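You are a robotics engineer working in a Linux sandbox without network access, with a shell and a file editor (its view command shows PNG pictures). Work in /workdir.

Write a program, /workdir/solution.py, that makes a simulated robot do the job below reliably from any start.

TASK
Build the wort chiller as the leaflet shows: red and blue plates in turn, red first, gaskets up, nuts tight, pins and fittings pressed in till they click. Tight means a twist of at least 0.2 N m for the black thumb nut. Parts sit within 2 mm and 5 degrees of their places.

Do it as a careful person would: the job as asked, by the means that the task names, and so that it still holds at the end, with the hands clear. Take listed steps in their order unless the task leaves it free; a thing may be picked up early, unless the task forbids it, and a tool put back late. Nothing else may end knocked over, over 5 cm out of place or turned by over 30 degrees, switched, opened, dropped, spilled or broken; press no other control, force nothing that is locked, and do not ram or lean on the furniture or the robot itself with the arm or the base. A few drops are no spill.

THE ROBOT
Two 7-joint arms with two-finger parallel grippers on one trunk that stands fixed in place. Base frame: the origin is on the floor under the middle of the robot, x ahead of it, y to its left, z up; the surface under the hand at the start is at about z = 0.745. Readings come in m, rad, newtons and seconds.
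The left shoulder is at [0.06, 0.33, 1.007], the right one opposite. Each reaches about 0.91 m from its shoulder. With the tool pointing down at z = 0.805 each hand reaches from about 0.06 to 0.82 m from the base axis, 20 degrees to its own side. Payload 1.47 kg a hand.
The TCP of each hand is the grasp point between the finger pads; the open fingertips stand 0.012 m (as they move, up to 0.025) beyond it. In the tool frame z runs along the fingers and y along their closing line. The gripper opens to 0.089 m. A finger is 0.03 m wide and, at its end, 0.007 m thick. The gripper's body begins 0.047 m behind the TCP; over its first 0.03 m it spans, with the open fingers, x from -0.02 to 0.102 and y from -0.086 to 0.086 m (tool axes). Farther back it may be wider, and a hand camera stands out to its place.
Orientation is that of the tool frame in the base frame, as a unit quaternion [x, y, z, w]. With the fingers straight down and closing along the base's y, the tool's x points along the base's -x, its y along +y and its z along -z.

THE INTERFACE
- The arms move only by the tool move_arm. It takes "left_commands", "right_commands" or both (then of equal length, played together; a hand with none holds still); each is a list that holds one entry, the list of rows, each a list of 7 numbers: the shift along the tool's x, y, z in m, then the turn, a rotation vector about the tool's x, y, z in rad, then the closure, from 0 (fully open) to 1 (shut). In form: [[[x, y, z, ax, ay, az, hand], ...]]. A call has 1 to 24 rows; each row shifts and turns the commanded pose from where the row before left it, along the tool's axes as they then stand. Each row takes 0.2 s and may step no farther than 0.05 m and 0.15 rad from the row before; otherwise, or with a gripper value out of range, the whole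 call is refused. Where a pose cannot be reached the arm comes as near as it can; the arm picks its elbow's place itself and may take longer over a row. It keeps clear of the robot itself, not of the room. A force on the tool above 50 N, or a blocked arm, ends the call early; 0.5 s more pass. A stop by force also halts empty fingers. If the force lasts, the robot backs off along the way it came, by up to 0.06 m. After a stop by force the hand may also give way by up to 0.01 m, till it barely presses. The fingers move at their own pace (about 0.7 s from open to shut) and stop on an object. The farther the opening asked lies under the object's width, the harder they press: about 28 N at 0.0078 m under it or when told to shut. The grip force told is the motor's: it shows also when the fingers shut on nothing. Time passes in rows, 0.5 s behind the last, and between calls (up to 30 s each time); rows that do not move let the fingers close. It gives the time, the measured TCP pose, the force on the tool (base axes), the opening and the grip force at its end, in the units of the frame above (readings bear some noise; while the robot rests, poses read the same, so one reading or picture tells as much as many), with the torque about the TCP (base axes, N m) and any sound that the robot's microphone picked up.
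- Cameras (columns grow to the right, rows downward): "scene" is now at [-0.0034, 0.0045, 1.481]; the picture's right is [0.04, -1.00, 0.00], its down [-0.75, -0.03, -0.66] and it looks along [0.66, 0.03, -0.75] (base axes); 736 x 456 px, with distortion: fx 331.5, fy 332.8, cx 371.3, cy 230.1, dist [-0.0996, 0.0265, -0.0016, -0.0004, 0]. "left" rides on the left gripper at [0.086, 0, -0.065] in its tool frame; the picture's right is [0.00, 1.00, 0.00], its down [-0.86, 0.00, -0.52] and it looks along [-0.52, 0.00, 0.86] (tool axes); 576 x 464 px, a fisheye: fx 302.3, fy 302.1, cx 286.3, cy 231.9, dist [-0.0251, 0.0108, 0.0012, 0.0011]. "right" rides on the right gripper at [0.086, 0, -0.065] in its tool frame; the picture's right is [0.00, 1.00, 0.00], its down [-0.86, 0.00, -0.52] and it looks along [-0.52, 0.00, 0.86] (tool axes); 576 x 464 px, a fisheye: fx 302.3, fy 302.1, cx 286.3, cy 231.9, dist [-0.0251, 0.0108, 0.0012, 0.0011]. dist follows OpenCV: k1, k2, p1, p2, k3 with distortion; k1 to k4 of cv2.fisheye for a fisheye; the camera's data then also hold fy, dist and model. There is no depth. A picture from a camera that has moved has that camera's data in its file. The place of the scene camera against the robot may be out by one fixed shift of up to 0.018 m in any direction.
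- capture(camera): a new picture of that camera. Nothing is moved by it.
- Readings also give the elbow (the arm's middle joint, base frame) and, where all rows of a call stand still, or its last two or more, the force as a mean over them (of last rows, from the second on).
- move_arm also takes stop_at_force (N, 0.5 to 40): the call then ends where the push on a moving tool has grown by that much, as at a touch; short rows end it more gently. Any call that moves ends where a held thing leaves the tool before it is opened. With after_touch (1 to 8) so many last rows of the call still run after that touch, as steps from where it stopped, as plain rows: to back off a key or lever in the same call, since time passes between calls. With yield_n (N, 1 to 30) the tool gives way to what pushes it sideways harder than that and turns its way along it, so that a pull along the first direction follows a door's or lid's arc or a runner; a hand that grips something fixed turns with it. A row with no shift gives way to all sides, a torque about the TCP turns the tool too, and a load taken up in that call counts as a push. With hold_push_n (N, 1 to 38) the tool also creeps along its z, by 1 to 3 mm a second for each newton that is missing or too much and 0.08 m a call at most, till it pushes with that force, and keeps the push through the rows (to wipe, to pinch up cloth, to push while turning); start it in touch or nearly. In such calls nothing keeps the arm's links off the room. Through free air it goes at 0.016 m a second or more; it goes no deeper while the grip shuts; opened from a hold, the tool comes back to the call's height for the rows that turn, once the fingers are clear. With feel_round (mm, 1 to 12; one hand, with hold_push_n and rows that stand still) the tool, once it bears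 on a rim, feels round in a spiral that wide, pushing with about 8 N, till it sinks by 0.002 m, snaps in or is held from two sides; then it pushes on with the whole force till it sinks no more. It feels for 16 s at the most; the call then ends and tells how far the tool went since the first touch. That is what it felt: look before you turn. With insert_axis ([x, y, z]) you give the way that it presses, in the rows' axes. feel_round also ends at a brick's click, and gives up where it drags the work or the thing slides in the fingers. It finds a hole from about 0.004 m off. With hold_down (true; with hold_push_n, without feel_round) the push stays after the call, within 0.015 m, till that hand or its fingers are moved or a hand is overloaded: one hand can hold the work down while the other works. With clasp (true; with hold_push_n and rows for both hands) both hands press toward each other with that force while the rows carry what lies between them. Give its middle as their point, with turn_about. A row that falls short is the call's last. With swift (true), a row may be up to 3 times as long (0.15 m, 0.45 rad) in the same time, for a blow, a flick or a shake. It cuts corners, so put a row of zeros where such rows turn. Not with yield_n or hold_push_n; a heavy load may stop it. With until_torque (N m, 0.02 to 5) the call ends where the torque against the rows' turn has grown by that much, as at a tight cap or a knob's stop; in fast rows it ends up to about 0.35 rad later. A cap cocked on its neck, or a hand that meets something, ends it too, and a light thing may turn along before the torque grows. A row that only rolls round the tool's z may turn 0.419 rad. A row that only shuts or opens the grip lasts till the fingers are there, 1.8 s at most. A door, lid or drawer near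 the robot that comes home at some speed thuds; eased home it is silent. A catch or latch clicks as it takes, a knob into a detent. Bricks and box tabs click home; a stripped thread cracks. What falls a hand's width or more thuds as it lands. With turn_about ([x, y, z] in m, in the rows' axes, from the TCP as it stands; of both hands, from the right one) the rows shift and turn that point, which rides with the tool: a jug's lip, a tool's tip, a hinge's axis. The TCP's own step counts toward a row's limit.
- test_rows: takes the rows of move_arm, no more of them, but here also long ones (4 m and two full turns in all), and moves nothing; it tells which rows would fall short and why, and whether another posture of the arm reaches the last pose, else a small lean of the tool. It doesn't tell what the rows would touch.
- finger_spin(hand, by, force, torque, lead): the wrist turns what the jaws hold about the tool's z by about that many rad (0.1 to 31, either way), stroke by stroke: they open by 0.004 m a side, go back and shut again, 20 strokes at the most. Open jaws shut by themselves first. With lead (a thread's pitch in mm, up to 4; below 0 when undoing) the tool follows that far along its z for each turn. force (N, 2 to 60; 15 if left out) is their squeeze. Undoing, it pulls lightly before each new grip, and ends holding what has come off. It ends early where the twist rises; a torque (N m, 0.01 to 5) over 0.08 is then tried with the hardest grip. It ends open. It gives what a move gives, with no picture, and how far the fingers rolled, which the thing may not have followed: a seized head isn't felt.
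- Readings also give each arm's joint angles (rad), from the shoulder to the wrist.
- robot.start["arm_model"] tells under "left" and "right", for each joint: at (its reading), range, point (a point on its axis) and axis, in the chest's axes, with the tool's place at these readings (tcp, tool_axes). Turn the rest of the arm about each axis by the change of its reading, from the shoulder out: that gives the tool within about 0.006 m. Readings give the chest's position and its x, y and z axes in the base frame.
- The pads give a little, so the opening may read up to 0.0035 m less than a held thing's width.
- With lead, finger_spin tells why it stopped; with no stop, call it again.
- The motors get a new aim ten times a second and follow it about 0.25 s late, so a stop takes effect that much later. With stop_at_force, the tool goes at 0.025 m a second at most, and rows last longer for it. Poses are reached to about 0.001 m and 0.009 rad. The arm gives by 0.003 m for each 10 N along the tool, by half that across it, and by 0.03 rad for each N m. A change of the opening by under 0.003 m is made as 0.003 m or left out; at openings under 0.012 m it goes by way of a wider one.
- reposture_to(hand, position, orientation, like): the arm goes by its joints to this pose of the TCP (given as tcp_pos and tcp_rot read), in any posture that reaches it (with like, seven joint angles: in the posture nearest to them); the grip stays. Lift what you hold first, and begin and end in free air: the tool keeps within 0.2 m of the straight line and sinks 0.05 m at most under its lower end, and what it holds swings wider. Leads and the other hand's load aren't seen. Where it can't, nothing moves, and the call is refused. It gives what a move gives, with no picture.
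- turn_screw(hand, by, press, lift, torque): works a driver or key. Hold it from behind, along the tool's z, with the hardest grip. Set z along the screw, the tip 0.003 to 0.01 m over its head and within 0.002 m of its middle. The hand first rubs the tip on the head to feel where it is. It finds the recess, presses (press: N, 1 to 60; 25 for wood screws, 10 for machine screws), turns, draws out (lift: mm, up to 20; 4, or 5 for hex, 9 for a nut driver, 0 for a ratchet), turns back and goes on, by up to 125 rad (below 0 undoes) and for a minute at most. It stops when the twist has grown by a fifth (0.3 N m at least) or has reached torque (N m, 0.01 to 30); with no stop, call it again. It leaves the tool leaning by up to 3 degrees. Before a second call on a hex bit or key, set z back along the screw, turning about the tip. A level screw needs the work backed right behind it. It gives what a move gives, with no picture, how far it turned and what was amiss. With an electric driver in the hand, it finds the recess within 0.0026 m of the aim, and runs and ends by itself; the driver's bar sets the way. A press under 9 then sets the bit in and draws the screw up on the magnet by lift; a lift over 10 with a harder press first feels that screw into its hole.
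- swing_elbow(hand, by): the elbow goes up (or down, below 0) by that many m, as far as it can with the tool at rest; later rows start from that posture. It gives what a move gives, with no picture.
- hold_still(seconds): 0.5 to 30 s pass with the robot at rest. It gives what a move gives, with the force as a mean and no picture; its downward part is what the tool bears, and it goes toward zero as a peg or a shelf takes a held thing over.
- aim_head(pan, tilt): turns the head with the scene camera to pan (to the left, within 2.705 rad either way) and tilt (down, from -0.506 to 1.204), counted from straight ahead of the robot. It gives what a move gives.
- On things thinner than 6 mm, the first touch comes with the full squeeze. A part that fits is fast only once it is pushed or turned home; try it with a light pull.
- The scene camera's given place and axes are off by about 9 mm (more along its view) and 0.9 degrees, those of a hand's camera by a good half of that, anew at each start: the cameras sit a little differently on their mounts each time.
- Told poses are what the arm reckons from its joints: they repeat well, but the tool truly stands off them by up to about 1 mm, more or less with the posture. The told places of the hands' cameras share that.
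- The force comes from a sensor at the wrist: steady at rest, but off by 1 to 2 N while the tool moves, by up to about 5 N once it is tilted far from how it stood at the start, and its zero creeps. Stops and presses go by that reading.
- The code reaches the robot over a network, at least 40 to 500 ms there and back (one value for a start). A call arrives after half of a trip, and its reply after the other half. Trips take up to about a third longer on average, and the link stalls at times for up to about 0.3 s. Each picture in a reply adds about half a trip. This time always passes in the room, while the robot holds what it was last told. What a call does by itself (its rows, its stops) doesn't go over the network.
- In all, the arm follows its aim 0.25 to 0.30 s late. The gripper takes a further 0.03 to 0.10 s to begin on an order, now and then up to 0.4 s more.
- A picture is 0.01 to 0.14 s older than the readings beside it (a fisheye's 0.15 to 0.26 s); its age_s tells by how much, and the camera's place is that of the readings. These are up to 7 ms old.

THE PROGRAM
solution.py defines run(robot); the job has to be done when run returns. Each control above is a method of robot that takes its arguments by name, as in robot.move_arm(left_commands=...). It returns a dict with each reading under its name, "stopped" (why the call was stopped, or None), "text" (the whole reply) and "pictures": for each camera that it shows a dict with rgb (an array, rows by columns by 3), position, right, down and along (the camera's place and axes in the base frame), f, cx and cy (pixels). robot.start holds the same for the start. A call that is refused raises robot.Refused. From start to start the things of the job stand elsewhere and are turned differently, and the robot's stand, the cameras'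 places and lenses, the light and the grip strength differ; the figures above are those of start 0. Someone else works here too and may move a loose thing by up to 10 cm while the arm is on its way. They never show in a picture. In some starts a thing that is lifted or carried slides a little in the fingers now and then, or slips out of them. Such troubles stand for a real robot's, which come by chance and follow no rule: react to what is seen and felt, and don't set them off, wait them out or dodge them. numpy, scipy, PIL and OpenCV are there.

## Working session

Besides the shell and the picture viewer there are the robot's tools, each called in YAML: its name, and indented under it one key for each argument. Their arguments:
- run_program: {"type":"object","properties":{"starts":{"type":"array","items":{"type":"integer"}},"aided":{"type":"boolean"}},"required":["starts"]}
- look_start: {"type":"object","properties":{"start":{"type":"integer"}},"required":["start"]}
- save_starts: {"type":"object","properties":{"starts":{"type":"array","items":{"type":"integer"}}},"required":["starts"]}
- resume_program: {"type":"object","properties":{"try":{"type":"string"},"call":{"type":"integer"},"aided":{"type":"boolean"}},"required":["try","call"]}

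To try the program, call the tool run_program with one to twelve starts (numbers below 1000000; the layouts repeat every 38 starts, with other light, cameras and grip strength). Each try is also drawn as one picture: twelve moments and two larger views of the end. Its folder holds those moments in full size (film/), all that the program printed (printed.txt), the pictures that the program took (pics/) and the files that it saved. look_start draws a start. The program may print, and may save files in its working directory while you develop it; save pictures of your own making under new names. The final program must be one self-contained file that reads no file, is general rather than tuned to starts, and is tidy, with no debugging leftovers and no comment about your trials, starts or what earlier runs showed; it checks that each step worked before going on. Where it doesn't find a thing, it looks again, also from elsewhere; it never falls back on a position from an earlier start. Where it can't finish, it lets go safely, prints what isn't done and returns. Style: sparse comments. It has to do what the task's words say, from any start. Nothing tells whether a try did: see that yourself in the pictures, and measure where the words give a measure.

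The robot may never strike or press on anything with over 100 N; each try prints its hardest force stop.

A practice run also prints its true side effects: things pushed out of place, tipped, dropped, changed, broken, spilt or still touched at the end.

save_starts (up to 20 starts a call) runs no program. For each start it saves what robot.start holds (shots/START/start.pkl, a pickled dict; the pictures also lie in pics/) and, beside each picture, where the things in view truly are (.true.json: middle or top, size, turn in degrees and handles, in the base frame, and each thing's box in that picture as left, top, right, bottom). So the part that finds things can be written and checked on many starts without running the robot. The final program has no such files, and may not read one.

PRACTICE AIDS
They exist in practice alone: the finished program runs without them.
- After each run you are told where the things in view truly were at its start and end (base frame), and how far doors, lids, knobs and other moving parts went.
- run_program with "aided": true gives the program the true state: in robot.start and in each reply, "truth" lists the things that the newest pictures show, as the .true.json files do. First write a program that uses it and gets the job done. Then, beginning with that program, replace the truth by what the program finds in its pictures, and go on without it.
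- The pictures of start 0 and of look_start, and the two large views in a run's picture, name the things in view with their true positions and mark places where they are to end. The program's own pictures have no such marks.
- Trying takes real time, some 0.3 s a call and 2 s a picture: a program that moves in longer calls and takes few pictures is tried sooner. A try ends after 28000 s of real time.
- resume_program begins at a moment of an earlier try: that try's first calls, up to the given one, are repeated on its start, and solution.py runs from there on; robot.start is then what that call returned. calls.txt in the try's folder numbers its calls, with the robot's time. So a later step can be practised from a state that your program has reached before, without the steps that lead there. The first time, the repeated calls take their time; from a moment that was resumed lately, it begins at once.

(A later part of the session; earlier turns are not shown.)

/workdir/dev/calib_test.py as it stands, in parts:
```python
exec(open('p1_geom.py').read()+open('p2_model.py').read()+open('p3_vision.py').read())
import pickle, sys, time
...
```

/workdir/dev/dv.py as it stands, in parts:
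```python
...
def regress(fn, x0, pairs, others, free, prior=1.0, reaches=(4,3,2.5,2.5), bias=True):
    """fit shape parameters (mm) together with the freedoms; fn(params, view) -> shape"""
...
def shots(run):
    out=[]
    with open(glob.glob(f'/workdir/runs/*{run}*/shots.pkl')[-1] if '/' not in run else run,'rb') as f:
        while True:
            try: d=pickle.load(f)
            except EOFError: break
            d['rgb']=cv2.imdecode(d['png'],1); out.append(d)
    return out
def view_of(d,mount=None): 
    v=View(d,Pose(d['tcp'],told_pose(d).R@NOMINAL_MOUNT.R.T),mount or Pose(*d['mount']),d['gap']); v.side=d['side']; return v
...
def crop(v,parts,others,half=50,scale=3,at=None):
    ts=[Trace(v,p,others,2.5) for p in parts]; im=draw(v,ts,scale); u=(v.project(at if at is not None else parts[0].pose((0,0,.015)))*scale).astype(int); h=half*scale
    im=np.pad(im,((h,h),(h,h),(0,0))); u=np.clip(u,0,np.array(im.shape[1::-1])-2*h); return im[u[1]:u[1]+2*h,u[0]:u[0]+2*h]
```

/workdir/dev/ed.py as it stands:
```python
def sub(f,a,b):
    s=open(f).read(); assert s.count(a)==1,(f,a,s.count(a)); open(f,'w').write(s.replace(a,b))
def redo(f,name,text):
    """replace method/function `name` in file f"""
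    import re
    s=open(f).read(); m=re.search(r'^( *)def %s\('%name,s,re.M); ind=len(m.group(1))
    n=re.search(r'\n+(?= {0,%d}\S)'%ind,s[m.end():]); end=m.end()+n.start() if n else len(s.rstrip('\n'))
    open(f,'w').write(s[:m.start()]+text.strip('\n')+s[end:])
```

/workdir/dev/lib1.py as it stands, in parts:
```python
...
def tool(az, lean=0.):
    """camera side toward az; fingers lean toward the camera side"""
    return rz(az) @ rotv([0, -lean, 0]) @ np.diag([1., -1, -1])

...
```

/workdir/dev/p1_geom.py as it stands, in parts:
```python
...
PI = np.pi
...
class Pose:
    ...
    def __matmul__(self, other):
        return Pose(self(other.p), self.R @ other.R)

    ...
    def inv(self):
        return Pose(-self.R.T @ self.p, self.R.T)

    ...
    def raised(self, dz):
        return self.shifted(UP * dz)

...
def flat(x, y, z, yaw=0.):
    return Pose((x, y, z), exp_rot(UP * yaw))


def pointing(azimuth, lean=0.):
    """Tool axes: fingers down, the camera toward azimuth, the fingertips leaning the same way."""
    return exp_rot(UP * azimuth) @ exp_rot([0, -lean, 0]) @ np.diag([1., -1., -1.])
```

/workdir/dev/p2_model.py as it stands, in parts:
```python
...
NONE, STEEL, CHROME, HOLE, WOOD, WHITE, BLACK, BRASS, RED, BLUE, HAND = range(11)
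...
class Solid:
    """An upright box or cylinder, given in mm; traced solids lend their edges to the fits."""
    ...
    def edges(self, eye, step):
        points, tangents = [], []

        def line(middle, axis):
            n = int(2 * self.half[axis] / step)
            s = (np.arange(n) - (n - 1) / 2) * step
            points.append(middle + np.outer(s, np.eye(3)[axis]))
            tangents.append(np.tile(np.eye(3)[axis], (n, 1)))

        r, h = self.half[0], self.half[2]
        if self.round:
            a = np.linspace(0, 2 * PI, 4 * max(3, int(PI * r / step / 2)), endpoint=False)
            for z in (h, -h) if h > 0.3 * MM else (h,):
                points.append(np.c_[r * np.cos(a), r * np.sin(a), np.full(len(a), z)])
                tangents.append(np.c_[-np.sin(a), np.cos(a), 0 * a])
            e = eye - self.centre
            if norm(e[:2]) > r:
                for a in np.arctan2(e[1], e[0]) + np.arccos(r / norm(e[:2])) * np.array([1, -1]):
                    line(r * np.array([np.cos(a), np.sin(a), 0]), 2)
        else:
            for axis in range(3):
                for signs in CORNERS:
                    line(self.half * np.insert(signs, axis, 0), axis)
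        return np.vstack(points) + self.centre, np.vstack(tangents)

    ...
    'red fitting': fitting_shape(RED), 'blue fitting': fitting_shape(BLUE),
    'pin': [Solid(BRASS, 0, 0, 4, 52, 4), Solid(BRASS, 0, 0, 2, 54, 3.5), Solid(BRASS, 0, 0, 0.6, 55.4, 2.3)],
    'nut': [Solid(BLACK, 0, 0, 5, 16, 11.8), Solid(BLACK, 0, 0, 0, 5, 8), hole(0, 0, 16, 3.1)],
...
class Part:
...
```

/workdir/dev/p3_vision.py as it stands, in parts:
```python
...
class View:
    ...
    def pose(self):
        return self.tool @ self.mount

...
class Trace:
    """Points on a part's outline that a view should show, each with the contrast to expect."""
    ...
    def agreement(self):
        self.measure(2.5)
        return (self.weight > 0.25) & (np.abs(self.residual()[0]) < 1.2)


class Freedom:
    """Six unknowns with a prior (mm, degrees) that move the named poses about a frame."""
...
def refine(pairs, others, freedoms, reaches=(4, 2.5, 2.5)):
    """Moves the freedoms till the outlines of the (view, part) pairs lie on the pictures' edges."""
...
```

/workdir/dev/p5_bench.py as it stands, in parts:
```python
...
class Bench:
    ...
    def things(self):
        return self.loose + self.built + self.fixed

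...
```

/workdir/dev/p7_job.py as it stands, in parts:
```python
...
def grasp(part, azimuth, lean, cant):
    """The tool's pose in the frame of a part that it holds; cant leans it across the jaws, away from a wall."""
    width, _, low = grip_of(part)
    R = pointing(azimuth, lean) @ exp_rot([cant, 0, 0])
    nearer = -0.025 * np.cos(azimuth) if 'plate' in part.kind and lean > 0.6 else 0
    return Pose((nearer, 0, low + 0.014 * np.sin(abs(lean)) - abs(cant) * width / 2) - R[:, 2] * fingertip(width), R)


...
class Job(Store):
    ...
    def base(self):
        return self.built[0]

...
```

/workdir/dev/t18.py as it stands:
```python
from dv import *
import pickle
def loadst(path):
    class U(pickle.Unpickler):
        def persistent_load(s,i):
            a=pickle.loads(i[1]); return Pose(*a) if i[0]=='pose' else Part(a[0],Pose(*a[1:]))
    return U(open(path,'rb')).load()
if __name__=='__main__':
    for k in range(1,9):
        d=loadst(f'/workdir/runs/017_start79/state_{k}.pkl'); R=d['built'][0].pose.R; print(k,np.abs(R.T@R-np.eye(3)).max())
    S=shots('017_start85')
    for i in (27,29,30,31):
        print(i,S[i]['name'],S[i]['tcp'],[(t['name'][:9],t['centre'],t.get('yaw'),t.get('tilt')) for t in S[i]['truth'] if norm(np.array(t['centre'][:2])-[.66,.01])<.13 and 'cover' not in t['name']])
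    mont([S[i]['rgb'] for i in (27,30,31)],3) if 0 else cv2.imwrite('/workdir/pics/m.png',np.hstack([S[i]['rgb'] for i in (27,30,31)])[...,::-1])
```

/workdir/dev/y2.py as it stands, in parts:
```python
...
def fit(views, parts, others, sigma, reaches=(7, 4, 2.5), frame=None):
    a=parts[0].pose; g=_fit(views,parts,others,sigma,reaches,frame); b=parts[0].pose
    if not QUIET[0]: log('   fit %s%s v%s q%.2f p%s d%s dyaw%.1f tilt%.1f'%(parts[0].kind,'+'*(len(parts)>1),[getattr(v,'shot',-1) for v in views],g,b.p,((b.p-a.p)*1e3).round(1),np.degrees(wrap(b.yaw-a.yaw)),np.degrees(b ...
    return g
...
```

View /workdir/pics/m.png

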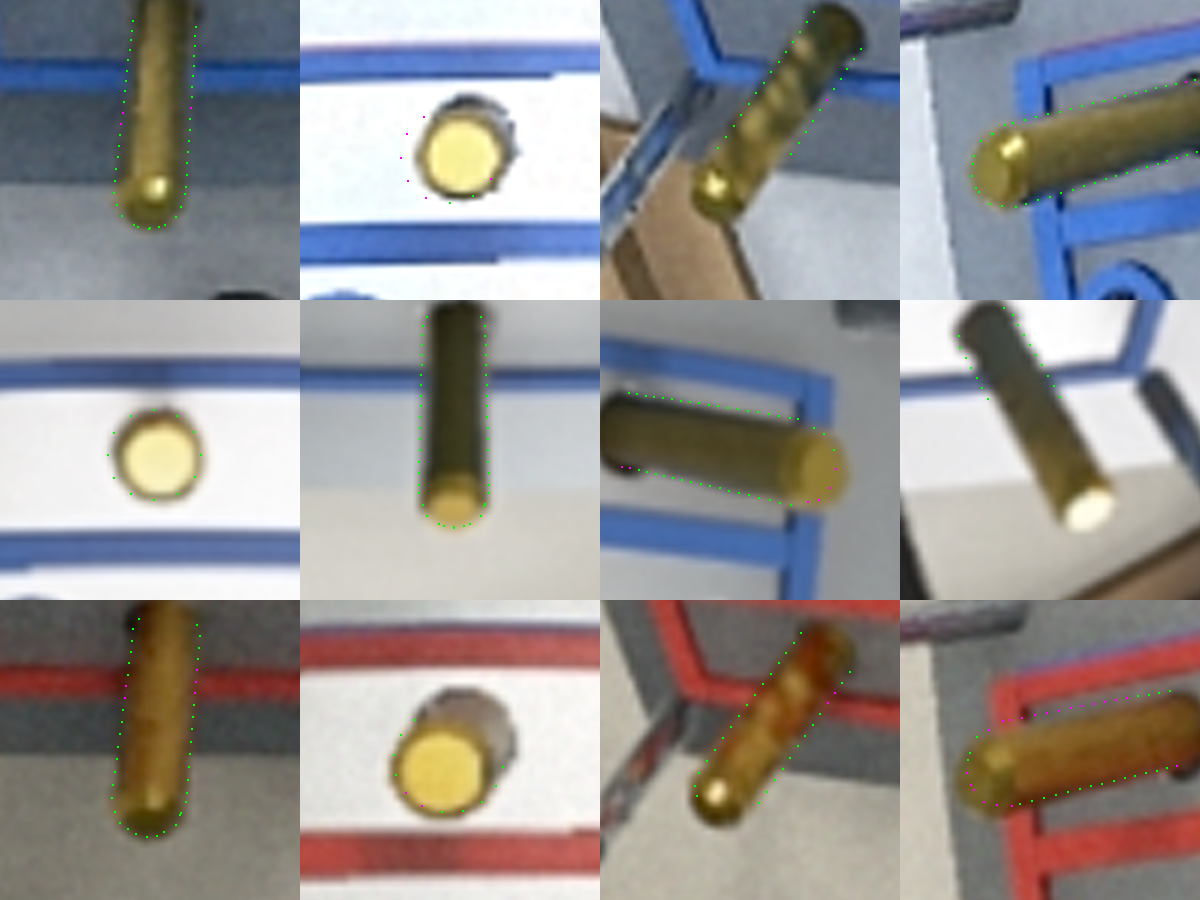

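```bash
cd /workdir/dev; cat x10.py | cut -c1-260; sed -n '18,36p' ../runs/011_start0/printed.txt | cut -c1-200
```

```text
def push_in(L,part,W,az,lean,az2,grip_z,gap,target,seen):
    Rg=pointing(D(az),D(lean))
    grasp=lambda: Pose(part.pose.p+UP*grip_z-Rg[:,2]*0.018,Rg)
    L.grip(gap); jump(L,grasp().raised(0.1),0); L.move(grasp().raised(0.04)); v=snap(L,'part'); fit(v,part,W,(3,3,.3,.1,.1,.01))
    L.move(grasp(),stop_at_force=6); L.grip(0); say(L,'shut'); held=L.pose.inv()@part.pose
    L.move(L.aim.raised(0.03)); say(L,'lift'); L.move(L.aim.raised(0.09))
    s=flat(*W['cover'].pose(target),part.pose.yaw+D(az2-az)); jump(L,s.raised(seen+0.03)@held.inv(),0); part.pose=L.pose@held
    v=snap(L,'over'); fit(v,W['cover'],W); fit(v,part,W,(1,1,1,1,1,.01)); held=v.tool.inv()@part.pose
    goal=Pose(W['cover'].pose(target)-L.aim.R@held.p,L.aim.R)
    L.move(goal.raised(seen+0.005)); snap(L,'near')
    for F in (3,8,16,24):
        L.move(L.aim.raised(-0.035),stop_at_force=F); say(L,'push %d'%F); print('height',((L.pose.p-goal.p)*1000).round(1))
    snap(L,'in'); L.grip(gap); sync(L); L.move(L.aim.raised(0.06)); part.pose=flat(*W['cover'].pose(target)); v=snap(L,'after'); fit(v,part,W,(1,1,4,1,1,.01))
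def run(robot):
    robot,L,R,W=built(robot); base=W['base']
    W['rf0'].pose=flat(.6175,.4173,.745)
    push_in(L,W['rf0'],W,0,15,-30,0.013,0.032,(PORT_X,PORT_Y,COVER_H),0.014)
    push_in(L,W['thermo'],W,0,0,-30,0.006,0.045,(0,0,BOSS_TOP),0.028)
    goal,held=take_nut(L,W['nut0'],W,-30,0,-25,(-1,-1))
    def send(rows,name,**k):
        t=L.robot.n; r=L.read(L.send(rows,**k)); print(name,'t %.1f'%r['time_s'],L.pose.p,'q7',L.q[6],'F',L.force,'M',L.last_moment,'gap',L.gap)
    op=1-0.032/FULL_GAP; total=0
    for k in range(8):
        back=-(2.9-L.q[6]); n=int(abs(back)/0.415)+1
        rows=[[0,0,0,0,0,0,op]]+[[0,0,0,0,0,back/n,op]]*n
        if k==1:
            try: n=int(abs(back)/0.62)+1; send([[0,0,0,0,0,0,op]]+[[0,0,0,0,0,back/n,op]]*n,'back swift',swift=True); rows=None
            except robot.Refused as e: print('refused',e)
        if rows: send(rows,'back')
        q=L.q[6]; send([[0,0,0.0009*(k>0),0,0,0,op],[0,0,0,0,0,0,1]]+[[0,0,0,0,0,5.8/14,1]]*14,'turn',until_torque=0.35); total+=q-L.q[6]; print('total',total)
        if L.stopped and total>25: break
    for k in range(6): send([[0,0,0,0,0,0.1,1]],'creep')
    send([[0,0,0,0,0,0,op]],'open'); L.closure=op; L.move(L.aim.raised(0.06)); snap(L,'done')
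stroke 2 total 8.39 gap 0.0235 F0 [ 2.9 -1.5 -0.2] F [ 2.4 -0.3  2.3] M [0.02, 0.08, -0.01] z 0.8142 err [ 1.2  0.3 -2. ]
stroke 3 total 11.18 gap 0.0235 F0 [ 3.2 -1.5 -0.1] F [ 3.1 -0.7  2.4] M [0.05, 0.06, 0.02] z 0.8130 err [ 1.2  0.6 -2.5]
stroke 4 total 13.97 gap 0.0231 F0 [ 4.1 -1.7 -0.2] F [ 3.4 -0.7  1.1] M [0.01, 0.04, 0.1] z 0.8125 err [ 1.1  0.5 -4.2]
stroke 5 total 16.76 gap 0.0235 F0 [ 2.4 -1.1  2.3] F [ 3.4 -0.7  2.4] M [0.0, 0.07, 0.13] z 0.8125 err [ 1.   0.1 -4.1]
stroke 6 total 19.55 gap 0.0235 F0 [ 2.7 -1.2  1.6] F [ 3.3 -0.7  2.2] M [-0.04, 0.06, 0.11] z 0.8125 err [ 0.9 -0.2 -4.2]
stroke 7 total 22.34 gap 0.0231 F0 [ 3.  -2.4  1.3] F [ 2.  -0.9  3.3] M [0.13, 0.03, 0.11] z 0.8125 err [ 1.   0.2 -4.1]
stroke 8 total 25.13 gap 0.0235 F0 [ 2.7 -1.   1.9] F [ 4.6 -1.2  1. ] M [-0.04, 0.02, 0.09] z 0.8125 err [ 0.9 -0.  -4.3]
stroke 9 total 27.92 gap 0.0235 F0 [ 2.6 -0.9  1. ] F [ 4.1 -0.7  1.4] M [0.02, 0.03, 0.11] z 0.8125 err [ 0.8 -0.  -4. ]
stroke 10 total 30.70 gap 0.0231 F0 [ 2.3 -1.4  1.8] F [ 3.5 -1.2  1.8] M [-0.02, 0.05, 0.11] z 0.8125 err [ 0.5 -0.  -4.1]
stroke 11 total 33.49 gap 0.0235 F0 [ 2.3 -1.2  1.5] F [ 3.5 -0.6  1.7] M [-0.02, 0.0, 0.11] z 0.8125 err [ 0.6 -0.1 -4. ]
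stroke 12 total 36.28 gap 0.024 F0 [ 2.5 -1.1  1.4] F [ 3.9 -0.9  1.3] M [0.01, 0.04, 0.04] z 0.8125 err [ 0.4 -0.1 -4. ]
stroke 13 total 39.07 gap 0.0235 F0 [ 1.2 -0.9  0.3] F [ 3.2 -0.7  2. ] M [0.03, 0.01, 0.14] z 0.8125 err [ 0.6  0.6 -4.4]
   #86 move_arm >> stopped in row 14 (left hand): the torque grew by the amount asked; the commanded pose is now the measured one
stroke 14 total 40.51 gap 0.0231 F0 [-0.2  1.   0.5] F [ 0.4  0.7 -0.1] M [0.05, -0.09, -0.08] z 0.8125 err [0. 0. 0.]
fit cover [0.6734 0.0086 0.8054] d [-1.59  0.32  0.66] yaw -75.31 tilt 0.25 (np.float64(0.9352331606217616), 386)
fit nut [0.6854 0.0972 0.8116] d [-0.04 -0.08 -1.4 ] yaw -0.00 tilt 0.03 (np.float64(0.5384615384615384), 39)
jump l [0.5592 0.264  0.8741] err [0.1 0.3 0. ] [ 4. -0.  2.] F [ 0.4  0.1 -0.3] gap 0.0405
fit nut [0.5622 0.263  0.745 ] d [-0.79  0.01 -0.03] yaw -0.00 tilt 0.00 (np.float64(0.9), 50)
shut l [0.5583 0.2636 0.7743] err [-0.  -0.1  0.2] [4. 2. 2.] F [-0.2  0.1  0.1] gap 0.0231
```

```bash
cd /workdir/dev; python - <<'EOF'
from ed import *
sub('p1_geom.py',"""        return Pose(self(other.p), self.R @ other.R)""","""        R = self.R @ other.R
        return Pose(self(other.p), 1.5 * R - 0.5 * R @ R.T @ R)  # keeps the axes square""")
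sub('p2_model.py',"4 * max(3, int(PI * r / step / 2))","4 * max(6, int(PI * r / step / 2))")
EOF
cat > t20.py <<'EOF'
from t18 import *
def pin(x,v): return [Solid(BRASS,0,0,56-x[1],x[1],x[0]),Solid(BRASS,0,0,0,x[3],x[2])]
for run in ('017_start85','017_start79','017_start112'):
    S=shots(run); pairs=[]; free=[]; others=[]
    out=[]
    for k in range(4,8):
        try: d=loadst(f'/workdir/runs/{run}/state_{k}.pkl')
        except FileNotFoundError: break
        idx=[i for i,s in enumerate(S) if s['name'].startswith(f'{k-1} ')][-1:]+[i for i,s in enumerate(S) if s['name'].startswith(f'{k} ')][2:3]
        vs=[view_of(S[i]) for i in idx]; things=d['built']; base=things[0]
        fr=[Freedom(vs[1].tool,[1,1,1,.1,.1,.1],[(vs[1],'tool')]),Freedom(base.pose,(2,2,1,.1,.1,1),[(p,'pose') for p in things])]
        load=[Part('red plate',vs[1].tool@Pose((0,0,.018),pointing(0).T))]
        refine([(v,base) for v in vs],things+load,fr)
        pins=[p for p in things if p.kind=='pin']
        fr=[Freedom(p.pose.raised(.006),(.3,.3,.01,2,2,0),[(p,'pose')]) for p in pins]
        print(run,k,idx,end=' '); regress(pin,[4,55,3.2,56],[(v,p) for v in vs for p in pins],things+load,fr,prior=0.7,bias=False)
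        print('     tilts',[round(np.degrees(p.pose.tilt),1) for p in pins],'tips',[(base.pose.inv()(p.pose((0,0,.056)))*1e3).round(1) for p in pins],[t['tilt'] for t in S[idx[0]]['truth'] if 'pin' in t['name']])
EOF
python t20.py
```

```text
017_start85 4 [23, 26] params [ 3.635 54.768  3.005 55.817] sd [0.096 0.591 0.515 0.601] bias -0.00 med 0.29 n 193
     tilts [np.float64(0.6), np.float64(2.7)] tips [array([64.8, -0.6, 68. ]), array([-64.5,  -2.4,  68. ])] [1, 1]
017_start85 5 [27, 30] params [ 3.611 54.736  2.962 55.857] sd [0.086 0.505 0.428 0.56 ] bias -0.00 med 0.17 n 176
     tilts [np.float64(1.3), np.float64(1.1)] tips [array([64.9, -1.2, 68. ]), array([-64.8,   1. ,  68. ])] [2, 1]
017_start79 4 [23, 26] params [ 3.668 54.368  2.714 55.646] sd [0.082 0.467 0.48  0.593] bias -0.00 med 0.20 n 188
     tilts [np.float64(1.0), np.float64(0.7)] tips [array([65.2, -0.8, 68. ]), array([-65.7,  -0.4,  68. ])] [0, 1]
017_start79 5 [27, 30] params [ 3.675 54.376  2.73  55.641] sd [0.087 0.465 0.483 0.59 ] bias -0.00 med 0.19 n 168
     tilts [np.float64(1.5), np.float64(1.1)] tips [array([64.7, -1.2, 68. ]), array([-65.9,  -0.6,  68. ])] [1, 1]
017_start79 6 [31, 34] params [ 3.639 54.549  2.78  55.686] sd [0.105 0.467 0.489 0.585] bias -0.00 med 0.26 n 134
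     tilts [np.float64(1.7), np.float64(1.3)] tips [array([64.5, -1.4, 68. ]), array([-65.7,  -1. ,  68. ])] [1, 2]
017_start79 7 [35, 38] params [ 3.657 54.531  2.813 55.746] sd [0.105 0.474 0.474 0.558] bias -0.00 med 0.19 n 139
     tilts [np.float64(1.9), np.float64(1.5)] tips [array([64.8, -1.6, 68. ]), array([-65.7,  -1.2,  68. ])] [1, 2]
017_start112 4 [24, 27] params [ 3.604 54.714  2.982 55.793] sd [0.077 0.469 0.412 0.524] bias -0.00 med 0.18 n 203
     tilts [np.float64(1.6), np.float64(1.4)] tips [array([65.1, -1.5, 68. ]), array([-65.1,  -1.3,  68. ])] [2, 2]
017_start112 5 [28, 31] params [ 3.582 54.604  2.829 55.785] sd [0.086 0.489 0.448 0.57 ] bias -0.00 med 0.27 n 181
     tilts [np.float64(2.2), np.float64(2.1)] tips [array([65.7, -1.8, 68. ]), array([-64.9,  -1.9,  68. ])] [2, 2]
017_start112 6 [33, 36] params [ 3.639 54.603  2.929 55.765] sd [0.087 0.46  0.418 0.536] bias -0.00 med 0.22 n 169
     tilts [np.float64(2.7), np.float64(1.9)] tips [array([65.7, -2.4, 68. ]), array([-64.6,  -1.7,  68. ])] [2, 3]
017_start112 7 [37, 40] params [ 3.627 54.423  2.785 55.719] sd [0.097 0.456 0.404 0.479] bias -0.00 med 0.24 n 164
     tilts [np.float64(3.1), np.float64(2.0)] tips [array([66.2, -2.6, 68. ]), array([-64.5,  -1.8,  68. ])] [2, 3]
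```

```bash
cd /workdir/dev; python - <<'EOF'
from ed import *
sub('p2_model.py',"""[Solid(BRASS, 0, 0, 4, 52, 4), Solid(BRASS, 0, 0, 2, 54, 3.5), Solid(BRASS, 0, 0, 0.6, 55.4, 2.3)]""","""[Solid(BRASS, 0, 0, 1.3, 54.7, 3.65), Solid(BRASS, 0, 0, 0.2, 55.8, 2.9)]""")
EOF
cat > t21.py <<'EOF'
from t18 import *
ims=[]
for run in ('017_start85','017_start79','017_start112','017_start76'):
    S=shots(run)
    for k in (1,2):
        i=[i for i,s in enumerate(S) if s['name'].startswith(f'{k} ')][2]; v=view_of(S[i])
        t=max((t for t in S[i]['truth'] if 'pin' in t['name']),key=lambda t:t['centre'][2])
        lean=np.arcsin(v.tool.R[2,0]); az=np.arctan2(v.tool.R[0,1],-v.tool.R[1,1]); p=Part('pin',Pose()); p.pose=v.tool@grasp(p,az,round(np.degrees(lean))*PI/180,0).inv()
        a=p.pose; tr=Trace(v,p,[]); print(run,i,'lean %.0f'%np.degrees(lean),'n',len(tr),'agree %.2f'%(tr.agreement().mean() if len(tr) else 0),'truth',t['centre'],t['tilt'],'nominal',p.pose((0,0,.028)),end=' ')
        ims.append(crop(v,[p],[],55,3,at=p.pose((0,0,.026))))
        pads=flat(*v.tool((0,0,.015)),az); g=fit([v],[p],[],(1.5,.3,1,.4,3,0),frame=pads); print('q%.2f foot'%g,(pads.R.T@(p.pose.p-a.p)*1e3).round(1),'tilt %.1f'%np.degrees(p.pose.tilt))
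cv2.imwrite('/workdir/pics/m.png',np.vstack([np.hstack(ims[i:i+4]) for i in (0,4)])[...,::-1])
EOF
python t21.py
```

```text
017_start85 14 lean 0 n 42 agree 0.74 truth [0.657, 0.078, 0.822] 0 nominal [0.656 0.078 0.823] q1.00 foot [ 0.5  0.1 -0.3] tilt 0.0
017_start85 18 lean 8 n 33 agree 0.88 truth [0.666, -0.053, 0.823] 0 nominal [ 0.665 -0.053  0.823] q1.00 foot [ 0.5  0.1 -0.2] tilt 0.2
017_start79 14 lean -0 n 38 agree 1.00 truth [0.699, 0.061, 0.823] 0 nominal [0.698 0.062 0.823] q1.00 foot [ 0.3  0.1 -0. ] tilt 0.3
017_start79 18 lean -0 n 38 agree 1.00 truth [0.632, -0.05, 0.823] 0 nominal [ 0.632 -0.05   0.823] q1.00 foot [-0.1  0.1 -0.1] tilt 0.3
017_start112 14 lean -0 n 45 agree 1.00 truth [0.636, 0.071, 0.823] 0 nominal [0.636 0.071 0.823] q1.00 foot [0.4 0.1 0. ] tilt 0.5
017_start112 18 lean 15 n 36 agree 0.67 truth [0.695, -0.045, 0.822] 0 nominal [ 0.695 -0.045  0.821] q0.94 foot [-0.5 -0.   0.1] tilt 0.0
017_start76 14 lean -0 n 30 agree 1.00 truth [0.66, 0.07, 0.822] 0 nominal [0.659 0.069 0.823] q1.00 foot [-0.1  0.1 -0.1] tilt 0.5
017_start76 18 lean 15 n 24 agree 0.58 truth [0.694, -0.056, 0.821] 0 nominal [ 0.693 -0.056  0.823] q1.00 foot [ 0.4 -0.2 -0.3] tilt 0.7
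```

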